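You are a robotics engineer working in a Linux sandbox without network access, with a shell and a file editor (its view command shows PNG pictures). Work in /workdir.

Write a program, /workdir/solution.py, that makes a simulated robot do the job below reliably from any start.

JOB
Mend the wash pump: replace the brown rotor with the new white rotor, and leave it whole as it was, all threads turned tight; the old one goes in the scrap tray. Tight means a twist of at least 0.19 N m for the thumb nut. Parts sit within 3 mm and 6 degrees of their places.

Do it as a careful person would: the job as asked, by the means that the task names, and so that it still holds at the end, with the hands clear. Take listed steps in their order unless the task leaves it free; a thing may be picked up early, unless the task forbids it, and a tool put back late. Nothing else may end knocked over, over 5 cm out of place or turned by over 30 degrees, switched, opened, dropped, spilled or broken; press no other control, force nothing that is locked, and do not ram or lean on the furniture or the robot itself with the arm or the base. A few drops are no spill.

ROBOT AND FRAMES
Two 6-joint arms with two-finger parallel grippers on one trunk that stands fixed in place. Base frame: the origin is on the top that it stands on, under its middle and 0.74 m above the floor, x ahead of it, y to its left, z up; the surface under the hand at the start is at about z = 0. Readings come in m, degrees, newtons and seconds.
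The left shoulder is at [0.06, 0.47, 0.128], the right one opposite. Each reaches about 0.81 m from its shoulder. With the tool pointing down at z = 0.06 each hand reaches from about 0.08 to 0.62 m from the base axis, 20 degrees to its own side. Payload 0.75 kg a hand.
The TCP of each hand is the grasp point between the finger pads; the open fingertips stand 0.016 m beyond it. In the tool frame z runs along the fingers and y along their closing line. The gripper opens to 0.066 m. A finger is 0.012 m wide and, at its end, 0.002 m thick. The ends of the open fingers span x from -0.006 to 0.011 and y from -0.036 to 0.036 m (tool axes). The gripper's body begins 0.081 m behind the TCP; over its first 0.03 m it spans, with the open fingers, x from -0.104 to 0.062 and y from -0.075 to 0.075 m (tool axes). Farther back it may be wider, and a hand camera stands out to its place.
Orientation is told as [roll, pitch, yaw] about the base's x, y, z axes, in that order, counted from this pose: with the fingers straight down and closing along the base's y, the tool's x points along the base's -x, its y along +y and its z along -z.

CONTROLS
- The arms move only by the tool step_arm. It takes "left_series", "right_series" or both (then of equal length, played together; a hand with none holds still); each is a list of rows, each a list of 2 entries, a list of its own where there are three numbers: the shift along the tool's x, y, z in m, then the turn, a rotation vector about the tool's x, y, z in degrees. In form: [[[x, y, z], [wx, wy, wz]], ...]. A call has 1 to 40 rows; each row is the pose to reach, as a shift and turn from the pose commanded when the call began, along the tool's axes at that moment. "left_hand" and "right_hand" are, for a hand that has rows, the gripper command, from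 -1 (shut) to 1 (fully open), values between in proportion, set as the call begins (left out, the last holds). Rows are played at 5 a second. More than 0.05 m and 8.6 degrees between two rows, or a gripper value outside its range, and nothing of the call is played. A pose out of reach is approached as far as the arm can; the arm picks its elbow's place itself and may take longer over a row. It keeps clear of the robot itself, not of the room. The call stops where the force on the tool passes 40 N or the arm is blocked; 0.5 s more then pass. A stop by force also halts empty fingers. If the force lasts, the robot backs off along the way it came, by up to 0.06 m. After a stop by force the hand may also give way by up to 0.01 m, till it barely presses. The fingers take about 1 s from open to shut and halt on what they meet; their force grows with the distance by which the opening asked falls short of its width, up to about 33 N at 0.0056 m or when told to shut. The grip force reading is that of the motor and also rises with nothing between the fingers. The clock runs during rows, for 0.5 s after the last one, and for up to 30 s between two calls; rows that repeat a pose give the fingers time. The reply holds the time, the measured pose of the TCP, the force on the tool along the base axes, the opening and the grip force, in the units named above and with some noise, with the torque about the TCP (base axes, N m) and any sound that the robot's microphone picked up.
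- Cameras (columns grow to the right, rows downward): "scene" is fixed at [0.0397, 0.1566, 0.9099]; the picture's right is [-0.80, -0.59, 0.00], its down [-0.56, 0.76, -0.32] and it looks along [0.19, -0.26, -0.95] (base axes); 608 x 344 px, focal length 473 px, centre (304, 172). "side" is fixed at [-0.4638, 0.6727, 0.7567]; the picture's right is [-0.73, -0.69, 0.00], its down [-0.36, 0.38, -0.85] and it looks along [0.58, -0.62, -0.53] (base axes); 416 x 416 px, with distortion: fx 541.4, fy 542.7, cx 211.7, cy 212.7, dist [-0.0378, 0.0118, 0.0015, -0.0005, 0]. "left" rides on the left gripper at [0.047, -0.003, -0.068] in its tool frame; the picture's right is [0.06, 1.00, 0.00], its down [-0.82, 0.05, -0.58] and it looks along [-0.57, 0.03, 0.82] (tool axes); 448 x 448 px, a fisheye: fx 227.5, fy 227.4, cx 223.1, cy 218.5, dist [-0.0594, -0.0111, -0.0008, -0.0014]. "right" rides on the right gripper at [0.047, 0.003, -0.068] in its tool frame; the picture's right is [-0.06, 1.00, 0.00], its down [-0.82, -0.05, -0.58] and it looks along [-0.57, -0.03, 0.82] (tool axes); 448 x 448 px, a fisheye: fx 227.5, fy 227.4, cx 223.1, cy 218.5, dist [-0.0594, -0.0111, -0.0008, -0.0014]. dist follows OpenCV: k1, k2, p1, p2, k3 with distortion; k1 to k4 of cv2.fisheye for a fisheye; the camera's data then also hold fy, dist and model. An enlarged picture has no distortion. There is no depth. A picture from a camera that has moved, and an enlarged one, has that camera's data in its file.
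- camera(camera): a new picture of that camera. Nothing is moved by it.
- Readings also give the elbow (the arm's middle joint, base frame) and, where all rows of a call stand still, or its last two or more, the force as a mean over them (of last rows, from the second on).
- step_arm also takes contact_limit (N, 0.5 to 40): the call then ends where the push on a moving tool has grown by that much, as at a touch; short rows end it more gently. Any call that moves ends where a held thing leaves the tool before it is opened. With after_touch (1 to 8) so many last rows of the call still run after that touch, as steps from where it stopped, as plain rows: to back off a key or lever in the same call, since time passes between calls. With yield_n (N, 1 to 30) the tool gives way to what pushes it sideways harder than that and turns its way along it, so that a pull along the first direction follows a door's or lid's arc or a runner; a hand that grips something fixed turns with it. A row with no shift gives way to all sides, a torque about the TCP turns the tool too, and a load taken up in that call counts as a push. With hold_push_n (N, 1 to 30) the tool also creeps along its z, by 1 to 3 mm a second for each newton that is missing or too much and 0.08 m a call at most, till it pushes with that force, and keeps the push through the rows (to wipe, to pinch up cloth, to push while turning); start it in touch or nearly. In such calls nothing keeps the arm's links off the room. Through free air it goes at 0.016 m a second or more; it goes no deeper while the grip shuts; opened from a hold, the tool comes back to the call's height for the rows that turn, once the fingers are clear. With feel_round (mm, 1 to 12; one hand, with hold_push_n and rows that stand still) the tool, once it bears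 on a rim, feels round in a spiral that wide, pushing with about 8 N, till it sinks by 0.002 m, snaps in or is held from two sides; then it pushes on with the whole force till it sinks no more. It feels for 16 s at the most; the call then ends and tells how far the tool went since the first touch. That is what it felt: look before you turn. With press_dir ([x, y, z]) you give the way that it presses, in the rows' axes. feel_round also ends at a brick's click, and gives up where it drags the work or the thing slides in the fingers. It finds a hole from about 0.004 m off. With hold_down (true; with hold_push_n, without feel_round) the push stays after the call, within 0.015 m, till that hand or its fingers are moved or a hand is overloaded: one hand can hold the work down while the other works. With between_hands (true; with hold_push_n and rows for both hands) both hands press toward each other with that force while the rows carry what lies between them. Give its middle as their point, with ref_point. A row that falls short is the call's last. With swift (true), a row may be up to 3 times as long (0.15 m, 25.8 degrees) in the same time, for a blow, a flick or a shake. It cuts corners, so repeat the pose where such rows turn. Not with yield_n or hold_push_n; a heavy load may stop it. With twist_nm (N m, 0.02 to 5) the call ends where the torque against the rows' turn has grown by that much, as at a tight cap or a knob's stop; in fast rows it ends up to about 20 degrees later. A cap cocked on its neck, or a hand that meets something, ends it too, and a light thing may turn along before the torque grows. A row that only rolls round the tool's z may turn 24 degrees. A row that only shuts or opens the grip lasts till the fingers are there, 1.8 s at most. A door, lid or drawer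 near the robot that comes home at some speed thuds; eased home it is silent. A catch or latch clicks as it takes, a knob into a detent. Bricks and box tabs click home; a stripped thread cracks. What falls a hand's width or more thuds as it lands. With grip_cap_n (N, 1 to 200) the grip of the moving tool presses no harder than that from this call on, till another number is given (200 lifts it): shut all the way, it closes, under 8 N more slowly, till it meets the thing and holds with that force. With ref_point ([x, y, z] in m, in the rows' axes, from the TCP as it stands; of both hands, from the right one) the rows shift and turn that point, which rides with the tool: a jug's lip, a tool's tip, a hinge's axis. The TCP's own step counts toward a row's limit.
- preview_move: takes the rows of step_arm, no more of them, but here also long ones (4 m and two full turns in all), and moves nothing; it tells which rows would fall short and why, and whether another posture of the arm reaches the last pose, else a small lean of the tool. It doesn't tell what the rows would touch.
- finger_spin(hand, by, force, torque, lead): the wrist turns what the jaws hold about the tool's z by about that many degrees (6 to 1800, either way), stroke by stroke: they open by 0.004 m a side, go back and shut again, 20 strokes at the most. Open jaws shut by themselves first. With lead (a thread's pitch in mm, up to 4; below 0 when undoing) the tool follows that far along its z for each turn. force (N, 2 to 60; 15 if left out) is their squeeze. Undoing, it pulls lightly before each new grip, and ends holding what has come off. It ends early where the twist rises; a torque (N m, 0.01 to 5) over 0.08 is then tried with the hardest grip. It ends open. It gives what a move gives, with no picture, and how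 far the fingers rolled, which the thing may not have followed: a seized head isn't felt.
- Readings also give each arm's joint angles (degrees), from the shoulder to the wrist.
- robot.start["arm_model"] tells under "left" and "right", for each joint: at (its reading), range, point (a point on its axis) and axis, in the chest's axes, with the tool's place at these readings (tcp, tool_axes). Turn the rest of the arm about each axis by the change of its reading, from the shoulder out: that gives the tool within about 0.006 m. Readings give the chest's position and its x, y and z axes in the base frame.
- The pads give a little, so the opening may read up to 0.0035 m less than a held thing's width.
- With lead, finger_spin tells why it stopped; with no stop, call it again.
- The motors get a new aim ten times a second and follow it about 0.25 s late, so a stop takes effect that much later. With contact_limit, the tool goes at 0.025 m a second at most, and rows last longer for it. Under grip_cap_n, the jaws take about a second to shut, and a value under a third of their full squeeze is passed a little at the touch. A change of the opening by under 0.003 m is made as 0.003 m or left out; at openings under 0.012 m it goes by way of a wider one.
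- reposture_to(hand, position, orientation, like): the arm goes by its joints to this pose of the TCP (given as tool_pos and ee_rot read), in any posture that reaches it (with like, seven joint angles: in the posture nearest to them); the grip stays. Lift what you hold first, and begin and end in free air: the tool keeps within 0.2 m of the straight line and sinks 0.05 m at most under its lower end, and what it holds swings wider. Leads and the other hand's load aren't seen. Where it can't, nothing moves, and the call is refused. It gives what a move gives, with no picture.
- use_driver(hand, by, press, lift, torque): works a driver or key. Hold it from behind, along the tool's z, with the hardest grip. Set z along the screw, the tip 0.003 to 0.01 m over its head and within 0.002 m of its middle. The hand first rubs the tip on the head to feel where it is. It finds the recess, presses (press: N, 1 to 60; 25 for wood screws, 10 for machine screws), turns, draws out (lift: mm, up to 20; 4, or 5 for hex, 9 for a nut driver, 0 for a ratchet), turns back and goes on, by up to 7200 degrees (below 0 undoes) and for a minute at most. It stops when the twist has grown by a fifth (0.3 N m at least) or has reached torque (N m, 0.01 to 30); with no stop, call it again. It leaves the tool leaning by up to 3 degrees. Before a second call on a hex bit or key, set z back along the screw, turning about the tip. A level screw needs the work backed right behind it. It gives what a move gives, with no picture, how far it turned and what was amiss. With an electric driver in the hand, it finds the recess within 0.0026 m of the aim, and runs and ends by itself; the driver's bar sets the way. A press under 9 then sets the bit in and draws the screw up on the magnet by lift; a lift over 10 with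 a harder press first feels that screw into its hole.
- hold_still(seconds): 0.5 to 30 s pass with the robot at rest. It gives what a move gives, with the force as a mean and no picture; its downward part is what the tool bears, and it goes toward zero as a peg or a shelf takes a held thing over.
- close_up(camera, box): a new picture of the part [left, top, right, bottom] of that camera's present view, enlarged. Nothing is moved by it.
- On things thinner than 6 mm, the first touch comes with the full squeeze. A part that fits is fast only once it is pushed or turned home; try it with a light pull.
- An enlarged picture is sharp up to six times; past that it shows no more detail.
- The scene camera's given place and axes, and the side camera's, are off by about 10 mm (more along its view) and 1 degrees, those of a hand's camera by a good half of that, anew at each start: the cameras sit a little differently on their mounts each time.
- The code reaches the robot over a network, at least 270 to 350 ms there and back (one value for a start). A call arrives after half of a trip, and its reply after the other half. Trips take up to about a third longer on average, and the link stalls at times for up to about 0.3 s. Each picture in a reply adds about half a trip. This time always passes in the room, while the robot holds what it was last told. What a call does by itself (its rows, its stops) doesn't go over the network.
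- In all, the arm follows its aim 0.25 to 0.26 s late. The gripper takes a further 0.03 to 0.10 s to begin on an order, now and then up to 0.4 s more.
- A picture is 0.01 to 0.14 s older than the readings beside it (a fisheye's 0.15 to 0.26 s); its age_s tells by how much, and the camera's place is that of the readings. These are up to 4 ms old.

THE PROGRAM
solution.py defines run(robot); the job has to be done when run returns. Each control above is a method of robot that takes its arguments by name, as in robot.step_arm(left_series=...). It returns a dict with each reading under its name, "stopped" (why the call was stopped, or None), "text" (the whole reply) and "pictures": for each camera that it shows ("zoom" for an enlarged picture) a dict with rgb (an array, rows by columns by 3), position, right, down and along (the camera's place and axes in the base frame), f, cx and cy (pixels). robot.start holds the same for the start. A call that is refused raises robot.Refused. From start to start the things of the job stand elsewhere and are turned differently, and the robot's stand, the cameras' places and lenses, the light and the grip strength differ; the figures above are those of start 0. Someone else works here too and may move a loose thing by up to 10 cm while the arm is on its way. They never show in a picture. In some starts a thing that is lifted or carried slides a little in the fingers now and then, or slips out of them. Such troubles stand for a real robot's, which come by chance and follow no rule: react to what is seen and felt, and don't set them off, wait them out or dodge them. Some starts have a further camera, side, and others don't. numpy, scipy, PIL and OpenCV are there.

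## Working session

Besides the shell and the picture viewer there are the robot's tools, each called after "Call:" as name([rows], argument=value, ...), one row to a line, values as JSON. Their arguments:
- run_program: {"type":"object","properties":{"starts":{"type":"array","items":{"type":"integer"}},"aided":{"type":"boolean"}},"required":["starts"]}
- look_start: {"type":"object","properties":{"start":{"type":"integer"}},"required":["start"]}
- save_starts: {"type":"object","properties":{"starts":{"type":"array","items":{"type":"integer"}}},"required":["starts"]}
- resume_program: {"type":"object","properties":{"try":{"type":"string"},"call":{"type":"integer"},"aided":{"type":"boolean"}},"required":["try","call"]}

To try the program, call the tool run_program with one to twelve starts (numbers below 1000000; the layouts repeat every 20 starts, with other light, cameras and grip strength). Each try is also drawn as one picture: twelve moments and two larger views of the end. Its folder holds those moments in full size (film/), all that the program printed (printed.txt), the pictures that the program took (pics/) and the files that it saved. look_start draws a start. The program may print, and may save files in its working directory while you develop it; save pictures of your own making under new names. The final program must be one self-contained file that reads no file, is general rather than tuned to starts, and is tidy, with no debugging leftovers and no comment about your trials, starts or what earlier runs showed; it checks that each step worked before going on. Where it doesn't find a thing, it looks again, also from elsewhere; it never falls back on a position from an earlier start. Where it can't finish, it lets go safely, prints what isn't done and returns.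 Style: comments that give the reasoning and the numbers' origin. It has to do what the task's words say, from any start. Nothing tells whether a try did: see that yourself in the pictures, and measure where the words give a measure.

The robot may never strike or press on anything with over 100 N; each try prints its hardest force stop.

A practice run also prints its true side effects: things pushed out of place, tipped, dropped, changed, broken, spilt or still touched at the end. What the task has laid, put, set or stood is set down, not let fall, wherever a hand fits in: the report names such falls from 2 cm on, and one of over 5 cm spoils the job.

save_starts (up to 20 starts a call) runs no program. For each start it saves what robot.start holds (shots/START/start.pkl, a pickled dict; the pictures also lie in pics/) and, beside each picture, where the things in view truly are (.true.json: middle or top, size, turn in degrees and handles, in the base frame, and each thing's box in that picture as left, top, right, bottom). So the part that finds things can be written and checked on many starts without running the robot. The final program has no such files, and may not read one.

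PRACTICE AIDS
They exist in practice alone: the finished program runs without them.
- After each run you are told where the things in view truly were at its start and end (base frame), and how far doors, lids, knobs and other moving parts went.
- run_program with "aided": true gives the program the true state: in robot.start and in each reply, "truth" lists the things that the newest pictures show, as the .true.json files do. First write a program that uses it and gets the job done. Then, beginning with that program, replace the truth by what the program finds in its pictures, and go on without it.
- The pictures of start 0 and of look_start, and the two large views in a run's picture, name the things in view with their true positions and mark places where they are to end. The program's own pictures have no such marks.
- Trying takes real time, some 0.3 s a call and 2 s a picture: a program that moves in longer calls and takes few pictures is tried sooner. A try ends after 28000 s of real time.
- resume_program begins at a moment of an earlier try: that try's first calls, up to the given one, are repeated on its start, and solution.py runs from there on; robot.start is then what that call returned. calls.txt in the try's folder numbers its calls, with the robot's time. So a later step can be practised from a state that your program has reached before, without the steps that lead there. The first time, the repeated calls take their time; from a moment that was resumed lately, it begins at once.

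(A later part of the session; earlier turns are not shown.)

```bash
cd /workdir && ls . dev src && wc -l src/*.py && cat src/10_geometry.py src/20_picture.py
```

```text
.:
dev
pics
runs
shots
solution.py
src
start0
summ.py

dev:
b.sh
ba0.py
base.py
c1.py
drops.py
drops_all.pkl
e1.py
e2.py
e3.py
e4.py
e5.py
e6.py
e7.py
e8.py
ed.py
exp_drop.py
job.py
kin.py
lay.py
lf.py
lp.py
m1.py
m2.py
m3.py
m4.py
m5.py
m6.py
mont.py
res.py
resume.py
rig.py
rig2.py
rig3.py
src_v16
t1.py
t10.py
t11.py
t2.py
t3.py
t4.py
t5.py
t6.py
t7.py
t8.py
t9.py
tools.py
track.py
tt.py
vf.py
views.pkl
x1.py
xb.sh

src:
10_geometry.py
20_picture.py
30_parts.py
40_arm.py
50_bench.py
60_job.py
70_mend.py
   90 src/10_geometry.py
  284 src/20_picture.py
  249 src/30_parts.py
  295 src/40_arm.py
  189 src/50_bench.py
  205 src/60_job.py
  427 src/70_mend.py
 1739 total
from functools import partial

import cv2
import numpy as np
from scipy.spatial.transform import Rotation

# ---------------------------------------------------------------------------
# Frames. Lengths are in mm and angles in degrees; a pose is a 4 x 4 matrix.
# ---------------------------------------------------------------------------

UP = np.array([0.0, 0.0, 1.0])
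FINGERS_DOWN = np.diag([-1.0, 1.0, -1.0])   # the tool's axes at roll = pitch = yaw = 0


def turn(vector):
    return cv2.Rodrigues(np.radians(np.array(vector, float)))[0]


def turn_vector(matrix):
    return Rotation.from_matrix(matrix[:3, :3]).as_rotvec(degrees=True)


def pose(place=(0, 0, 0), axes=np.eye(3)):
    matrix = np.eye(4)
    matrix[:3, :3], matrix[:3, 3] = axes, place
    return matrix


def inverse(matrix):
    return pose(-matrix[:3, :3].T @ matrix[:3, 3], matrix[:3, :3].T)


def carry(matrix, points):
    return np.asarray(points, float) @ matrix[:3, :3].T + matrix[:3, 3]


def nudge(six):
    """The pose for a shift and a rotation vector."""
    return pose(six[:3], turn(six[3:]))


def six_of(matrix):
    return np.r_[matrix[:3, 3], turn_vector(matrix)]


def gap(target, actual):
    """The shift and the turn, in the outer frame's axes, that lead from one pose to another."""
    return np.r_[target[:3, 3] - actual[:3, 3], turn_vector(target[:3, :3] @ actual[:3, :3].T)]


def bridged(matrix, six):
    return pose(matrix[:3, 3] + six[:3], turn(six[3:]) @ matrix[:3, :3])


def pointing_down(place, yaw=0.0):
    return pose(place, turn([0, 0, yaw]) @ FINGERS_DOWN)


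def shifted(matrix, by):
    return pose(matrix[:3, 3] + by, matrix[:3, :3])


def upright(place, yaw=0.0):
    return pose(place, turn([0, 0, yaw]))


def yaw_of(matrix):
    """The yaw of a part or of a tool that points down; both have y level."""
    return np.degrees(np.arctan2(-matrix[0, 1], matrix[1, 1]))


def tilt_of(matrix):
    """How far a part's axis is from upright; 180 less the slant of a tool."""
    return np.degrees(np.arccos(np.clip(matrix[2, 2], -1, 1)))


def unit(vectors):
    vectors = np.asarray(vectors, float)
    return vectors / (np.linalg.norm(vectors, axis=-1, keepdims=True) + 1e-12)


def length(vector):
    return float(np.linalg.norm(vector))


def swing(start, end):
    """The shortest rotation that takes one direction to another."""
    axis = np.cross(start, end)
    return turn(unit(axis) * np.degrees(np.arctan2(length(axis), np.dot(start, end))))


# ---------------------------------------------------------------------------
# Pictures, and fitting a known outline to their edges.
# ---------------------------------------------------------------------------

TIP = 15.0   # how far the fingertips stand beyond the TCP

# Each edge is sought in the mix of red, green and blue that shows it best.
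LIGHT, YELLOW, RED, BLUE = range(4)
MIXES = np.array([[1 / 3, 1 / 3, 1 / 3], [0.5, 0.5, -1], [1, -1, 0], [-1, 0, 1]], np.float32)


def bench_grey(rgb):
    """The colour of the grey bench, which fills much of any wide picture."""
    pixels = rgb[::3, ::3].reshape(-1, 3).astype(float)
    top = pixels.max(1)
    grey = pixels[(top > 60) & (top - pixels.min(1) < 0.2 * top)]
    return np.median(grey, axis=0) if len(grey) > 50 else np.full(3, 120.0)


class Picture:
    """A picture in units of the bench's grey, with its lens."""

    def __init__(self, data, grey):
        self.rgb = (data["rgb"] / grey).astype(np.float32)
        self.mixes = self.rgb @ MIXES.T
        self.size = np.array(self.rgb.shape[1::-1])
        self.told = pose(1000 * np.asarray(data["position"]),
                         turn(turn_vector(np.stack([data[k] for k in ("right", "down", "along")], 1))))
        self.focal = np.array([data["f"], data.get("fy", data["f"])])
        self.centre = np.array([data["cx"], data["cy"]]) - 0.5   # pixel centres lie at halves
        self.fisheye = data["dist"] if data.get("model") == "fisheye" else None
        self.pose = self.told   # where the camera truly was, as far as that is known
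        self.hand = None        # for a hand's camera: its pose in the tool's frame, and the opening

    def bend(self, angle):
        k = self.fisheye
        return angle * (1 + k[0] * angle ** 2 + k[1] * angle ** 4 + k[2] * angle ** 6 + k[3] * angle ** 8)

    def pixels(self, points):
        """Where points in the camera's frame appear."""
        points = np.asarray(points, float)
        if self.fisheye is None:
            flat = points[..., :2] / np.maximum(points[..., 2:], 1e-3)
        else:
            out = np.linalg.norm(points[..., :2], axis=-1, keepdims=True) + 1e-9
            angle = np.arctan2(out, points[..., 2:])
            flat = points[..., :2] / out * np.where(angle < 1.3, self.bend(angle), 9.0)   # the formula folds back far out
        return flat * self.focal + self.centre

    def rays(self, pixels):
        """The directions, in the camera's frame, that pixels look along."""
        flat = (np.asarray(pixels, float) - self.centre) / self.focal
        if self.fisheye is None:
            return unit(np.concatenate([flat, np.ones_like(flat[..., :1])], -1))
        angles = np.linspace(0, 1.3, 200)
        angle = np.interp(np.linalg.norm(flat, axis=-1, keepdims=True), self.bend(angles), angles)
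        return np.concatenate([unit(flat) * np.sin(angle), np.cos(angle)], -1)

    def inside(self, pixels, border=2):
        within = ((pixels >= border) & (pixels <= self.size - 1 - border)).all(-1)
        if self.fisheye is not None:   # its picture is round, and the rim's edge is no edge of a thing
            within &= np.linalg.norm(pixels - self.centre, axis=-1) < self.size[0] / 2 - border
        return within

    def sample(self, image, pixels):
        grid = pixels.reshape(len(pixels), -1, 2).astype(np.float32)
        values = cv2.remap(image, grid[..., 0], grid[..., 1], cv2.INTER_LINEAR, borderMode=cv2.BORDER_REPLICATE)
        return values.reshape(pixels.shape[:-1] + image.shape[2:])

    def read(self, image, points):
        """An image's values at points of the room, and which of these are in view."""
        points = carry(inverse(self.pose), points)
        pixels = self.pixels(points)
        return self.sample(image, pixels), self.inside(pixels) & self.clear(points)

    def clear(self, rays):
        """Which rays pass well over the fingertips or between them."""
        if self.hand is None:
            return np.ones(rays.shape[:-1], bool)
        mount, width = self.hand
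        rays = rays @ mount[:3, :3].T
        x, y, _ = np.moveaxis(mount[:3, 3] + rays * (TIP - mount[2, 3]) / np.maximum(rays[..., 2:], 1e-3), -1, 0)
        return (rays[..., 2] > 0) & ((x > 12) | (np.abs(y) < width / 2 - 5))

    def tint(self, name):
        """1 where the picture has a colour, else 0. Hues are taken relative to brightness."""
        light, _, red, blue = np.moveaxis(cv2.GaussianBlur(self.mixes, (0, 0), 0.6), -1, 0)
        warm, red = -blue / (light + 0.03), red / (light + 0.03)
        surround = cv2.medianBlur(np.clip(100 * light, 0, 255).astype(np.uint8), 71) / 100
        return {"yellow": (warm > 0.7) & (red < 0.6 * warm),    # brass, the label and the tray: warm 1.2
                "red": (red > 0.45) & (red > 0.6 * warm),       # the motor's coil: red 0.8
                "tan": (warm > 0.3) & (warm < 0.9) & (red < 0.6 * warm),
                "blue": warm < -0.35,
                "white": (light > np.maximum(1.1, 1.25 * surround)) & (np.abs(warm) < 0.3),   # the new rotor: light 1.5
                "black": (light < 0.45) & (np.abs(warm) < 0.4),
                "grey": (light > 0.5) & (light < 1.3) & (np.abs(warm) < 0.2) & (np.abs(red) < 0.12)
                }[name].astype(np.float32)


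# An outline is an array with a row for each edge point: its place, the edge's
# direction, the direction to the side where the mix is higher, the mix, the
# least step that counts as an edge, and 1 if either side may be the higher.

def edge_rows(points, along, higher, mix, step, either=False):
    rows = np.zeros((len(points), 12))
    rows[:, :3], rows[:, 3:6], rows[:, 6:9], rows[:, 9:] = points, along, higher, (mix, step, either)
    return rows


def line(start, end, higher, mix=LIGHT, step=0.1, either=False, spacing=2.0):
    start, end = np.array(start, float), np.array(end, float)
    count = max(2, int(length(end - start) / spacing))
    points = start + np.outer((np.arange(count) + 0.5) / count, end - start)
    return edge_rows(points, unit(end - start), higher, mix, step, either)


def circle(centre, radius, inner, mix=LIGHT, step=0.1, count=60, toward=None, span=90):
    """A level circle. inner is +1 where its inside is higher, -1 where lower, 0 if not known.

    With toward, only the arc within span degrees of that direction is given.
    """
    angles = np.arange(count) * 2 * np.pi / count
    out = np.stack([np.cos(angles), np.sin(angles), 0 * angles], 1)
    if toward is not None:
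        out = out[out[:, :2] @ unit(toward[:2]) >= np.cos(np.radians(span))]
    return edge_rows(centre + radius * out, np.cross(UP, out), -out * (inner or 1), mix, step, inner == 0)


def flanks(start, end, radius, eye, inner, mix=LIGHT, step=0.1):
    """The two sides of a rod as the eye sees them."""
    start, end = np.array(start, float), np.array(end, float)
    axis = unit(end - start)
    to_eye = eye - start - axis * (axis @ (eye - start))
    rows = [np.zeros((0, 12))]
    for side in (-1, 1) if length(to_eye) > 1.3 * radius else ():
        out = turn(axis * side * np.degrees(np.arccos(radius / length(to_eye)))) @ unit(to_eye)
        rows.append(line(start + radius * out, end + radius * out, -out * (inner or 1), mix, step, inner == 0, 1.5))
    return np.vstack(rows)


def drum(radius, low, high, eye, inner, mix=LIGHT, step=0.1, y=0.0):
    """The silhouette of an upright cylinder: the far rim of a face that shows, else its near rim."""
    to_eye = eye - (0, y, 0)
    wall = np.degrees(np.arccos(min(1.0, radius / (length(to_eye[:2]) + 1e-6))))
    rows = [flanks((0, y, low), (0, y, high), radius, eye, inner, mix, step)]
    for z, shows in ((low, eye[2] < low), (high, eye[2] > high)):
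        rows.append(circle((0, y, z), radius, inner, mix, step, int(20 + 2.5 * radius),
                           -to_eye if shows else to_eye, 180 - wall if shows else wall))
    return np.vstack(rows)


def hidden(points, eye, solids, beyond=False):
    """Which points lie behind solids, or with beyond, in front of them.

    Solids are upright slabs with round ends: (x0, y0, x1, y1, radius, low, high).
    """
    covered = np.zeros(len(points), bool)
    ray = points - eye if beyond else eye - points
    rise = np.where(np.abs(ray[:, 2]) < 1e-6, 1e-6, ray[:, 2])
    for x0, y0, x1, y1, radius, low, high in solids:
        ends = np.clip((np.array([[low], [high]]) - points[:, 2]) / rise, 0, 1)
        shares = np.linspace(ends[0], ends[1], 16)
        flat = points[:, :2] + shares[..., None] * ray[:, :2] - (x0, y0)
        spine = np.array([x1 - x0, y1 - y0], float)
        flat = flat - np.clip(flat @ spine / (spine @ spine + 1e-9), 0, 1)[..., None] * spine
        covered |= (np.linalg.norm(flat, axis=-1).min(0) < radius) & (np.abs(ends[1] - ends[0]) > 1e-4)
    return covered


def distances(points, solids):
    """How far points lie outside solids."""
    least = np.full(len(points), np.inf)
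    for x0, y0, x1, y1, radius, low, high in solids:
        flat, spine = points[:, :2] - (x0, y0), np.array([x1 - x0, y1 - y0], float)
        flat = flat - np.clip(flat @ spine / (spine @ spine + 1e-9), 0, 1)[:, None] * spine
        outside = np.stack([np.linalg.norm(flat, axis=1) - radius, np.maximum(low - points[:, 2], points[:, 2] - high)])
        least = np.minimum(least, np.linalg.norm(np.maximum(outside, 0), axis=0) + np.minimum(outside.max(0), 0))
    return least


def in_picture(picture, rows, view):
    """Pixels of an outline under the pose view, and the normals toward the higher side."""
    points = carry(view, rows[:, :3])
    pixels = picture.pixels(points)
    along = unit(picture.pixels(points + 0.1 * rows[:, 3:6] @ view[:3, :3].T) - pixels)
    higher = picture.pixels(points + 0.1 * rows[:, 6:9] @ view[:3, :3].T) - pixels
    normals = along[:, ::-1] * (1, -1)
    return pixels, normals * np.sign((normals * higher).sum(1))[:, None]


def best_shift(picture, rows, view, reach):
    """The shift in the picture, within reach pixels, that lays most of an outline on edges."""
    pixels, normals = in_picture(picture, rows, view)
    smooth = cv2.GaussianBlur(picture.mixes, (0, 0), 1.5)
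    slopes = [cv2.Sobel(smooth, cv2.CV_32F, *order, ksize=3, scale=0.5) for order in ((1, 0), (0, 1))]
    steps = np.arange(-reach, reach + 1, 2 if reach > 12 else 1)
    shifts = np.stack(np.meshgrid(steps, steps), -1).reshape(-1, 2)
    votes = np.zeros(len(shifts))
    for pixel, normal, (mix, step, either) in zip(pixels, normals, rows[:, 9:]):
        at = np.rint(pixel + shifts).astype(int)
        seen = picture.inside(at)
        x, y = at[seen].T
        rise = normal[0] * slopes[0][y, x, int(mix)] + normal[1] * slopes[1][y, x, int(mix)]
        beside = np.abs(normal[1] * slopes[0][y, x, int(mix)] - normal[0] * slopes[1][y, x, int(mix)])
        votes[seen] += np.clip(((np.abs(rise) if either else rise) - 1.5 * beside) / (2 * step), 0, 1)
    votes *= 1 - 0.1 * (shifts ** 2).sum(1) / reach ** 2   # of two like places, the nearer
    return shifts[np.argmax(votes)]


def nearest_edges(picture, rows, pixels, normals, spread):
    """How far along each normal the edge lies, and whether there is one."""
    offsets = np.arange(-2.5 * spread - 2, 2.5 * spread + 2.01, 0.5)
    along = normals[:, ::-1] * (1, -1)
    grid = pixels[:, None] + offsets[:, None] * normals[:, None]
    values = sum(picture.sample(picture.mixes, grid + k * along[:, None]) for k in (-1, 0, 1)) / 3
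    values = np.take_along_axis(values, rows[:, 9].astype(int)[:, None, None], 2)[..., 0]
    rises = (values[:, 6:] + values[:, 5:-1] - values[:, 1:-5] - values[:, :-6]) / 2
    rises = np.where(rows[:, 11:] > 0, np.abs(rises), rises) / rows[:, 10:11]
    before, here, after = rises[:, :-2], rises[:, 1:-1], rises[:, 2:]
    offsets = offsets[4:-4]
    worth = np.where((here >= before) & (here > after) & (here > 1), np.sqrt(np.abs(here)), 0)
    best = np.argmax(worth * np.exp(-0.5 * (offsets / spread) ** 2), 1)
    pick = np.arange(len(rows)), best
    vertex = 0.5 * (before[pick] - after[pick]) / np.minimum(before[pick] - 2 * here[pick] + after[pick], -1e-6)
    return offsets[best] + 0.5 * np.clip(vertex, -1, 1), worth[pick] > 0


class Fit:
    """The pose of a known outline in the camera's frame.

    outline(view) gives the edge points that can be seen under that pose. slack
    tells how far off the guess may be (shift and turn in the part's own axes,
    one standard deviation). The guess is first moved bodily by up to reach
    pixels, then drawn to ever nearer edges by robust least squares. The true
    edges may stray from the outline by rough millimetres, as a knurl does.
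    """

    def __init__(self, picture, outline, guess, slack, reach, rough):
        self.view, self.share, self.count = guess, 0.0, 0
        stray = max(1.0, rough * picture.focal[0] / length(guess[:3, 3]))
        self.doubt = np.array(slack, float)
        prior = np.diag(1 / np.maximum(self.doubt, 1e-4) ** 2)
        state = np.zeros(6)
        for spread in ([None, 8] if reach else []) + [max(spread, 1.5 * stray - 0.5) for spread in (6, 4, 3, 2, 1.5, 1, 1)]:
            rows = outline(self.view)
            pixels, normals = in_picture(picture, rows, self.view)
            seen = picture.inside(pixels, 3)
            if seen.sum() < 8:
                self.share = 0.0
                return
            rows, pixels, normals = rows[seen], pixels[seen], normals[seen]
            if spread is None:
                gaps, found = normals @ best_shift(picture, rows, self.view, reach), np.ones(len(rows), bool)
            else:
                gaps, found = nearest_edges(picture, rows, pixels, normals, spread)
            targets = pixels + gaps[:, None] * normals

            def misses(six):
                return ((picture.pixels(carry(guess @ nudge(six), rows[:, :3])) - targets) * normals).sum(1)

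            for _ in range(4):
                miss = misses(state)
                slope = np.stack([(misses(state + 1e-3 * e) - miss) / 1e-3 for e in np.eye(6)], 1)
                # Neighbouring points share their errors, so each counts as good to about a pixel.
                weight = found / (1 + (miss / (0.5 * (spread or 99))) ** 2) / (spread or 3) ** 2
                normal = slope.T @ (weight[:, None] * slope) + prior
                state = state - np.linalg.solve(normal, slope.T @ (weight * miss) + prior @ state)
            self.view = guess @ nudge(state)
            self.rows, self.targets, self.miss = rows, targets, misses(state)
            self.matched = found & (np.abs(self.miss) < 1.2 * stray)
            self.count, self.share = int(self.matched.sum()), float(self.matched.mean())
            self.covariance = np.linalg.inv(normal)
            self.doubt = np.sqrt(np.diag(self.covariance))


def best_fit(picture, outline, guess, slack, reach=0, depths=(0,), rough=0.1):
    """A fit that is sought farther afield, and from nearer and farther guesses, while too few edges match."""
    best = Fit(picture, outline, guess, slack, 0, rough)
    for depth in depths:
        if best.share < 0.8 and (reach or depth):
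            fit = Fit(picture, outline, shifted(guess, depth * unit(guess[:3, 3])), slack, reach, rough)
            best = fit if fit.share > best.share else best
    return best
```

```bash
cd /workdir && cat src/30_parts.py
```

```text
# ---------------------------------------------------------------------------
# The fingers and the pump's parts, as measured from enlarged pictures.
# ---------------------------------------------------------------------------

PAD_MIDDLE = 3.0   # how far the middle of the pads lies from the wrist's axis, along the tool's x


def finger_outline(width):
    """The end of each finger and the two edges that run back from it, in the tool's frame."""
    rows = []
    for side in (-1, 1):
        y = side * width / 2
        rows += [line((-1, y, TIP), (7.3, y, TIP), (0, -side, 0), spacing=0.6),
                 line((-2.2, y + 0.1 * side, TIP - 1), (-9.7, y + 2.13 * side, TIP - 22), (0, -side, 0), spacing=1),
                 line((8.33, y + 2.38 * side, TIP - 1), (12.55, y + 11.35 * side, TIP - 22), (1, 0, 0), spacing=1)]
    return np.vstack(rows)


def behind_fingers(points, width):
    """Which points, in the tool's frame with the eye's place first, the fingers hide."""
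    eye, points = points[0], points[1:]
    covered = np.zeros(len(points), bool)
    for z in np.arange(TIP + 0.5, -45, -2.0):
        back = TIP - z
        x, y, _ = (eye + (points - eye) * ((z - eye[2]) / np.maximum(points[:, 2:] - eye[2], 1e-3))).T
        covered |= ((points[:, 2] > z) & (x > -3 - 0.36 * back) & (x < 9.3 + 0.2 * back)
                    & (np.abs(y) > width / 2 - 0.8 + 0.1 * back) & (np.abs(y) < width / 2 + 3.2 + 0.45 * back))
    return covered


def hand_points(width):
    """Points all over the fingers, the camera and the gripper's body, in the tool's frame."""
    points = []
    for back in np.arange(0, 96, 6):
        inner, outer = width / 2 + 0.1 * back, min(width / 2 + 2.5 + 0.43 * back, 75)
        points += [(x, side * y, TIP - back) for side in (-1, 1) for y in (inner, (inner + outer) / 2, outer)
                   for x in np.linspace(-2 - 0.36 * back, 8.3 + 0.2 * back, 3)]
    points += [(x, y, z) for x in (32, 47, 64) for y in (-15, 0, 15) for z in (-60, -72)]
    points += [(x, y, -81) for x in np.linspace(-104, 62, 15) for y in np.linspace(-75, 75, 13)]
    points += [(x, y, z) for x in np.linspace(-104, 70, 6) for y in np.linspace(-75, 75, 6) for z in (-111, -150)]
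    return np.array(points)


class Thing:
    """Something with known edges and a known bulk, and the pose at which it was last seen."""

    solids = []
    rough = 0.1   # how far its true edges stray from the outline

    def __init__(self, name, pose=None):
        self.name, self.pose = name, pose

    def edges(self, eye):
        raise NotImplementedError

    def unhidden(self, rows, eye, beyond=False):
        """The edges that the thing itself does not hide; with beyond, those that do not have it behind them."""
        cores = [(*spine, radius - 0.8, low + 0.8, high - 0.8) for *spine, radius, low, high in self.solids]
        return rows[~hidden(rows[:, :3], eye, cores, beyond)]

    def outline(self, eye):
        return self.unhidden(self.edges(eye), eye)

    def refined(self, picture, view):
        return view

    @property
    def span(self):
        """How far it reaches from its axis."""
        return max(np.hypot(x, y) + radius for x0, y0, x1, y1, radius, _, _ in self.solids for x, y in ((x0, y0), (x1, y1)))

    def skin(self, margin=0.0):
        """Points round the rims of the solids, 64 for each."""
        round_about = circle((0, 0, 0), 1, 1, count=16)[:, :3]
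        return np.vstack([(x, y, z) + (radius + margin) * round_about for x0, y0, x1, y1, radius, low, high in self.solids
                          for x, y in ((x0, y0), (x1, y1)) for z in (low, high)])


class Leaflet(Thing):
    """An A3 board that leans back by 27 degrees. The origin is in the middle of its foot, x away from the robot."""

    # Steps that stand 15 mm proud of its face and sides, since only the fixed camera measures it.
    solids = [(x, -205, x, 205, 20, 0, min(2 * x + 10, 280)) for x in range(5, 200, 14)]


class Plate(Thing):
    """The fixed plate with its cradle. The origin is on the bench under the rotor, x toward the outlet."""

    solids = [(-66, y, 66, y, 9, 0, 8) for y in np.linspace(-66, 66, 12)] + [(-28, y, 28, y, 9, 0, 26) for y in (-36, 36)]

    def outline(self, eye):
        """The yellow label, the four screws and the black cradle."""
        rows = [line((-73.2, -50, 8), (-73.2, 50, 8), (1, 0, 0), YELLOW, 0.25),
                line((-61.1, -50, 8), (-61.1, 50, 8), (-1, 0, 0), YELLOW, 0.25)]
        for side in (-1, 1):
            rows.append(line((-72, 50 * side, 8), (-63, 50 * side, 8), (0, -side, 0), YELLOW, 0.25, spacing=1))
            z = 8 if side * eye[1] > 44.6 else 26   # the foot of a wall that faces the eye, else its top
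            rows.append(line((-36, 44.6 * side, z), (36, 44.6 * side, z), (0, side, 0), LIGHT, 0.15))
            for end in (-1, 1):
                rows.append(circle((66 * end, 66 * side, 8.5), 4.05, -1, LIGHT, 0.08, 24))
                z = 8 if end * eye[0] > 36.6 else 26
                rows.append(line((36.6 * end, 32 * side, z), (36.6 * end, 44 * side, z), (end, 0, 0), LIGHT, 0.15, spacing=1))
        return np.vstack(rows)


STUDS = (52.0, -52.0)   # their y on the motor


class Motor(Thing):
    """The motor, which lies loose in the cradle with about 0.6 mm of play. Its frame is like the plate's."""

    solids = ([(0, 0, 0, 0, 31, 44, 58), (0, -52, 0, 52, 10, 52, 58), (0, 0, 0, 0, 18.2, 58, 63),
               (-40, -10, -40, 10, 10.5, 12, 42), (-25, -10, -25, 10, 10.5, 12, 42), (-60, -7, -60, 7, 4, 28, 32)]
              + [(0, y, 0, y, 3, 58, 102) for y in STUDS])

    def edges(self, eye):
        """The red seal, the sides of the red coil, and the studs."""
        rows = [circle((0, 0, 58), 27.63, 1, RED, 0.1, 70), circle((0, 0, 58), 24.97, -1, RED, 0.1, 70)]
        for y in STUDS:
            side = np.sign(y)
            if side * eye[1] < 17:
                rows.append(line((-46, 20.7 * side, 38.6), (-26, 20.7 * side, 38.6), (0, -side, 0), RED, 0.1, spacing=1))
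            rows.append(flanks((0, y, 60), (0, y, 90), 2.85, eye, 0, LIGHT, 0.04))
        return np.vstack(rows)


class Part(Thing):
    """A part that comes off. Its frame has the origin in its foot and z up its axis.

    radius and height are those of the round body that the fingers take, waist is
    where their tips go, seat is the foot's height in the pump, and entry tells how
    far above its seat the part first meets what guides it. Its first tint is the
    one it is sought by, and heart is the height at which that colour is centred.
    """

    symmetry = 0      # the least spin after which it looks the same; 0 for any
    grip = None       # while it is held: its pose in the tool's frame
    lost_at = None    # while its pose is unknown: where it was last

    @property
    def middle(self):
        return carry(self.pose, (0, 0, self.height / 2))

    @property
    def stands(self):
        return tilt_of(self.pose) < 10

    @property
    def level(self):
        """Its pose without the few degrees of tilt that a fit leaves on a part that stands."""
        return upright(self.middle - self.height / 2 * UP, yaw_of(self.pose)) if self.stands else self.pose

    def lose(self):
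        self.lost_at, self.pose = self.middle, None

    def hold(self, lean, spin):
        """The tool's pose in the part's frame, leaning about the line along which the fingers close.

        From the side, the tips must pass well beyond the axis, and the pads' middle must lie on it.
        """
        axes = turn([0, 0, spin]) @ turn([0, -lean, 0]) @ FINGERS_DOWN
        sideways = np.sin(np.radians(lean)) ** 2
        return pose((0, 0, self.waist + 3), axes) @ pose((-PAD_MIDDLE * sideways, 0, 3 + 3 * sideways - TIP))

    def attitudes(self):
        """Every way it might lie, some 15 degrees apart."""
        spins = range(0, 360, 20) if self.symmetry == 360 else [0]
        return [turn([0, 0, yaw]) @ turn([tilt, 0, 0]) @ turn([0, 0, spin]) for tilt in range(0, 181, 15) for spin in spins
                for yaw in np.linspace(0, 360, max(1, round(24 * np.sin(np.radians(tilt)))), endpoint=False)]


class Nut(Part):
    tints, heart = ["yellow"], 8
    radius, height, waist, seat, entry = 12.2, 14, 5.5, 96, 6
    solids = [(0, 0, 0, 0, 12.2, 3, 14), (0, 0, 0, 0, 7, 0, 3)]
    rough = 0.35

    def edges(self, eye):
        """The knurl and the boss under it against the background, the bore, and from below the boss's rim."""
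        rows = [self.unhidden(np.vstack([drum(12.2, 3.4, 13.5, eye, 1, YELLOW, 0.12), drum(7, 0.2, 3, eye, 1, YELLOW, 0.12)]), eye, True)]
        if abs(eye[2] - 7) > 0.3 * length(eye):
            rows.append(circle((0, 0, 14 * (eye[2] > 0)), 3.2, -1, LIGHT, 0.03, 30))
        if eye[2] < -0.6 * length(eye):
            rows.append(drum(7, 0, 3, eye, 0, LIGHT, 0.03))
        return np.vstack(rows)


class Ring(Part):
    tints, heart = ["blue"], 12.5
    radius, height, waist, seat, entry = 23.0, 25, 14, 58, 20
    solids = [(0, 0, 0, 0, 23, 0, 25)]
    symmetry = 60

    def edges(self, eye):
        rows = [drum(22.95, 0.2, 24.5, eye, 1, BLUE, 0.1)]
        if eye[2] > 25:
            rows.append(circle((0, 0, 25), 8.85, -1, BLUE, 0.1, 50, eye, 100))
        elif eye[2] < 0:
            rows.append(circle((0, 0, 0), 19, -1, LIGHT, 0.05, 80, eye, 100))
        return np.vstack(rows)

    def refined(self, picture, view):
        """The spin, from the six dark windows in its wall; they are 19 degrees wide."""
        eye = inverse(view)[:3, 3]
        if length(eye[:2]) < 35:
            return view
        angles = np.degrees(np.arctan2(eye[1], eye[0])) + np.arange(-45, 45.1, 0.5)
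        wall = np.array([[turn([0, 0, angle]) @ (23, 0, z) for z in (11, 13.5, 16)] for angle in angles])
        shade = picture.sample(picture.mixes, picture.pixels(carry(view, wall)))[..., LIGHT].mean(1)
        rise = np.gradient(cv2.GaussianBlur(shade, (0, 0), 1.5).ravel())
        spins = np.arange(-30, 30, 0.5)
        off = (angles - spins[:, None]) % 60 - 30   # from the nearest window's middle
        votes = (np.exp(-(off - 9.5) ** 2 / 2) - np.exp(-(off + 9.5) ** 2 / 2)) @ rise
        return view @ upright((0, 0, 0), spins[np.argmax(votes)])


class Rotor(Part):
    heart = 38
    radius, height, waist, seat, entry = 17.0, 46, 37, 32, 31
    solids = [(0, 0, 0, 0, 17, 32, 46), (0, 0, 0, 0, 9.5, 0, 28)]

    def __init__(self, name, *tints):
        super().__init__(name)
        self.tints = tints

    def edges(self, eye):
        """The dark stem, the rims of the impeller, which is open at the side, and its eye."""
        inner, mix = (1, LIGHT) if "white" in self.tints else (0, YELLOW)
        rows = [drum(9.5, 0.3, 27.5, eye, -1, LIGHT, 0.08)]
        for z, shows in ((45.8, eye[2] > 46), (32.2, eye[2] < 32)):
            rows.append(circle((0, 0, z), 17, inner, mix, 0.04, 64, -eye if shows else eye, 110 if shows else 60))
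        if eye[2] > 46:
            rows.append(circle((0, 0, 45.8), 7.4, -1, LIGHT, 0.08, 44, eye, 120))
        return np.vstack(rows)


class Housing(Part):
    tints, heart = ["black"], 20
    radius, height, waist, seat, entry = 14.6, 56, 41, 58, 44
    solids = [(0, 0, 0, 0, 28.75, 0, 32), (0, 0, 0, 0, 14.9, 32, 56), (0, -52, 0, 52, 2, 0, 30),
              (20, -8.7, 52, -8.7, 9, 8, 25)] + [(0, y, 0, y, 8, 0, 32) for y in STUDS]
    symmetry = 360

    def edges(self, eye):
        rows = np.vstack([drum(28.75, 0, 32, eye, -1), drum(14.85, 33, 55.5, eye, -1),
                          flanks((30, -8.7, 16.5), (52, -8.7, 16.5), 8.9, eye, -1)]
                         + [drum(8, 0, 31.8, eye, -1, y=y) for y in STUDS])
        return self.unhidden(rows, eye, beyond=True)   # black on black shows no edge
```

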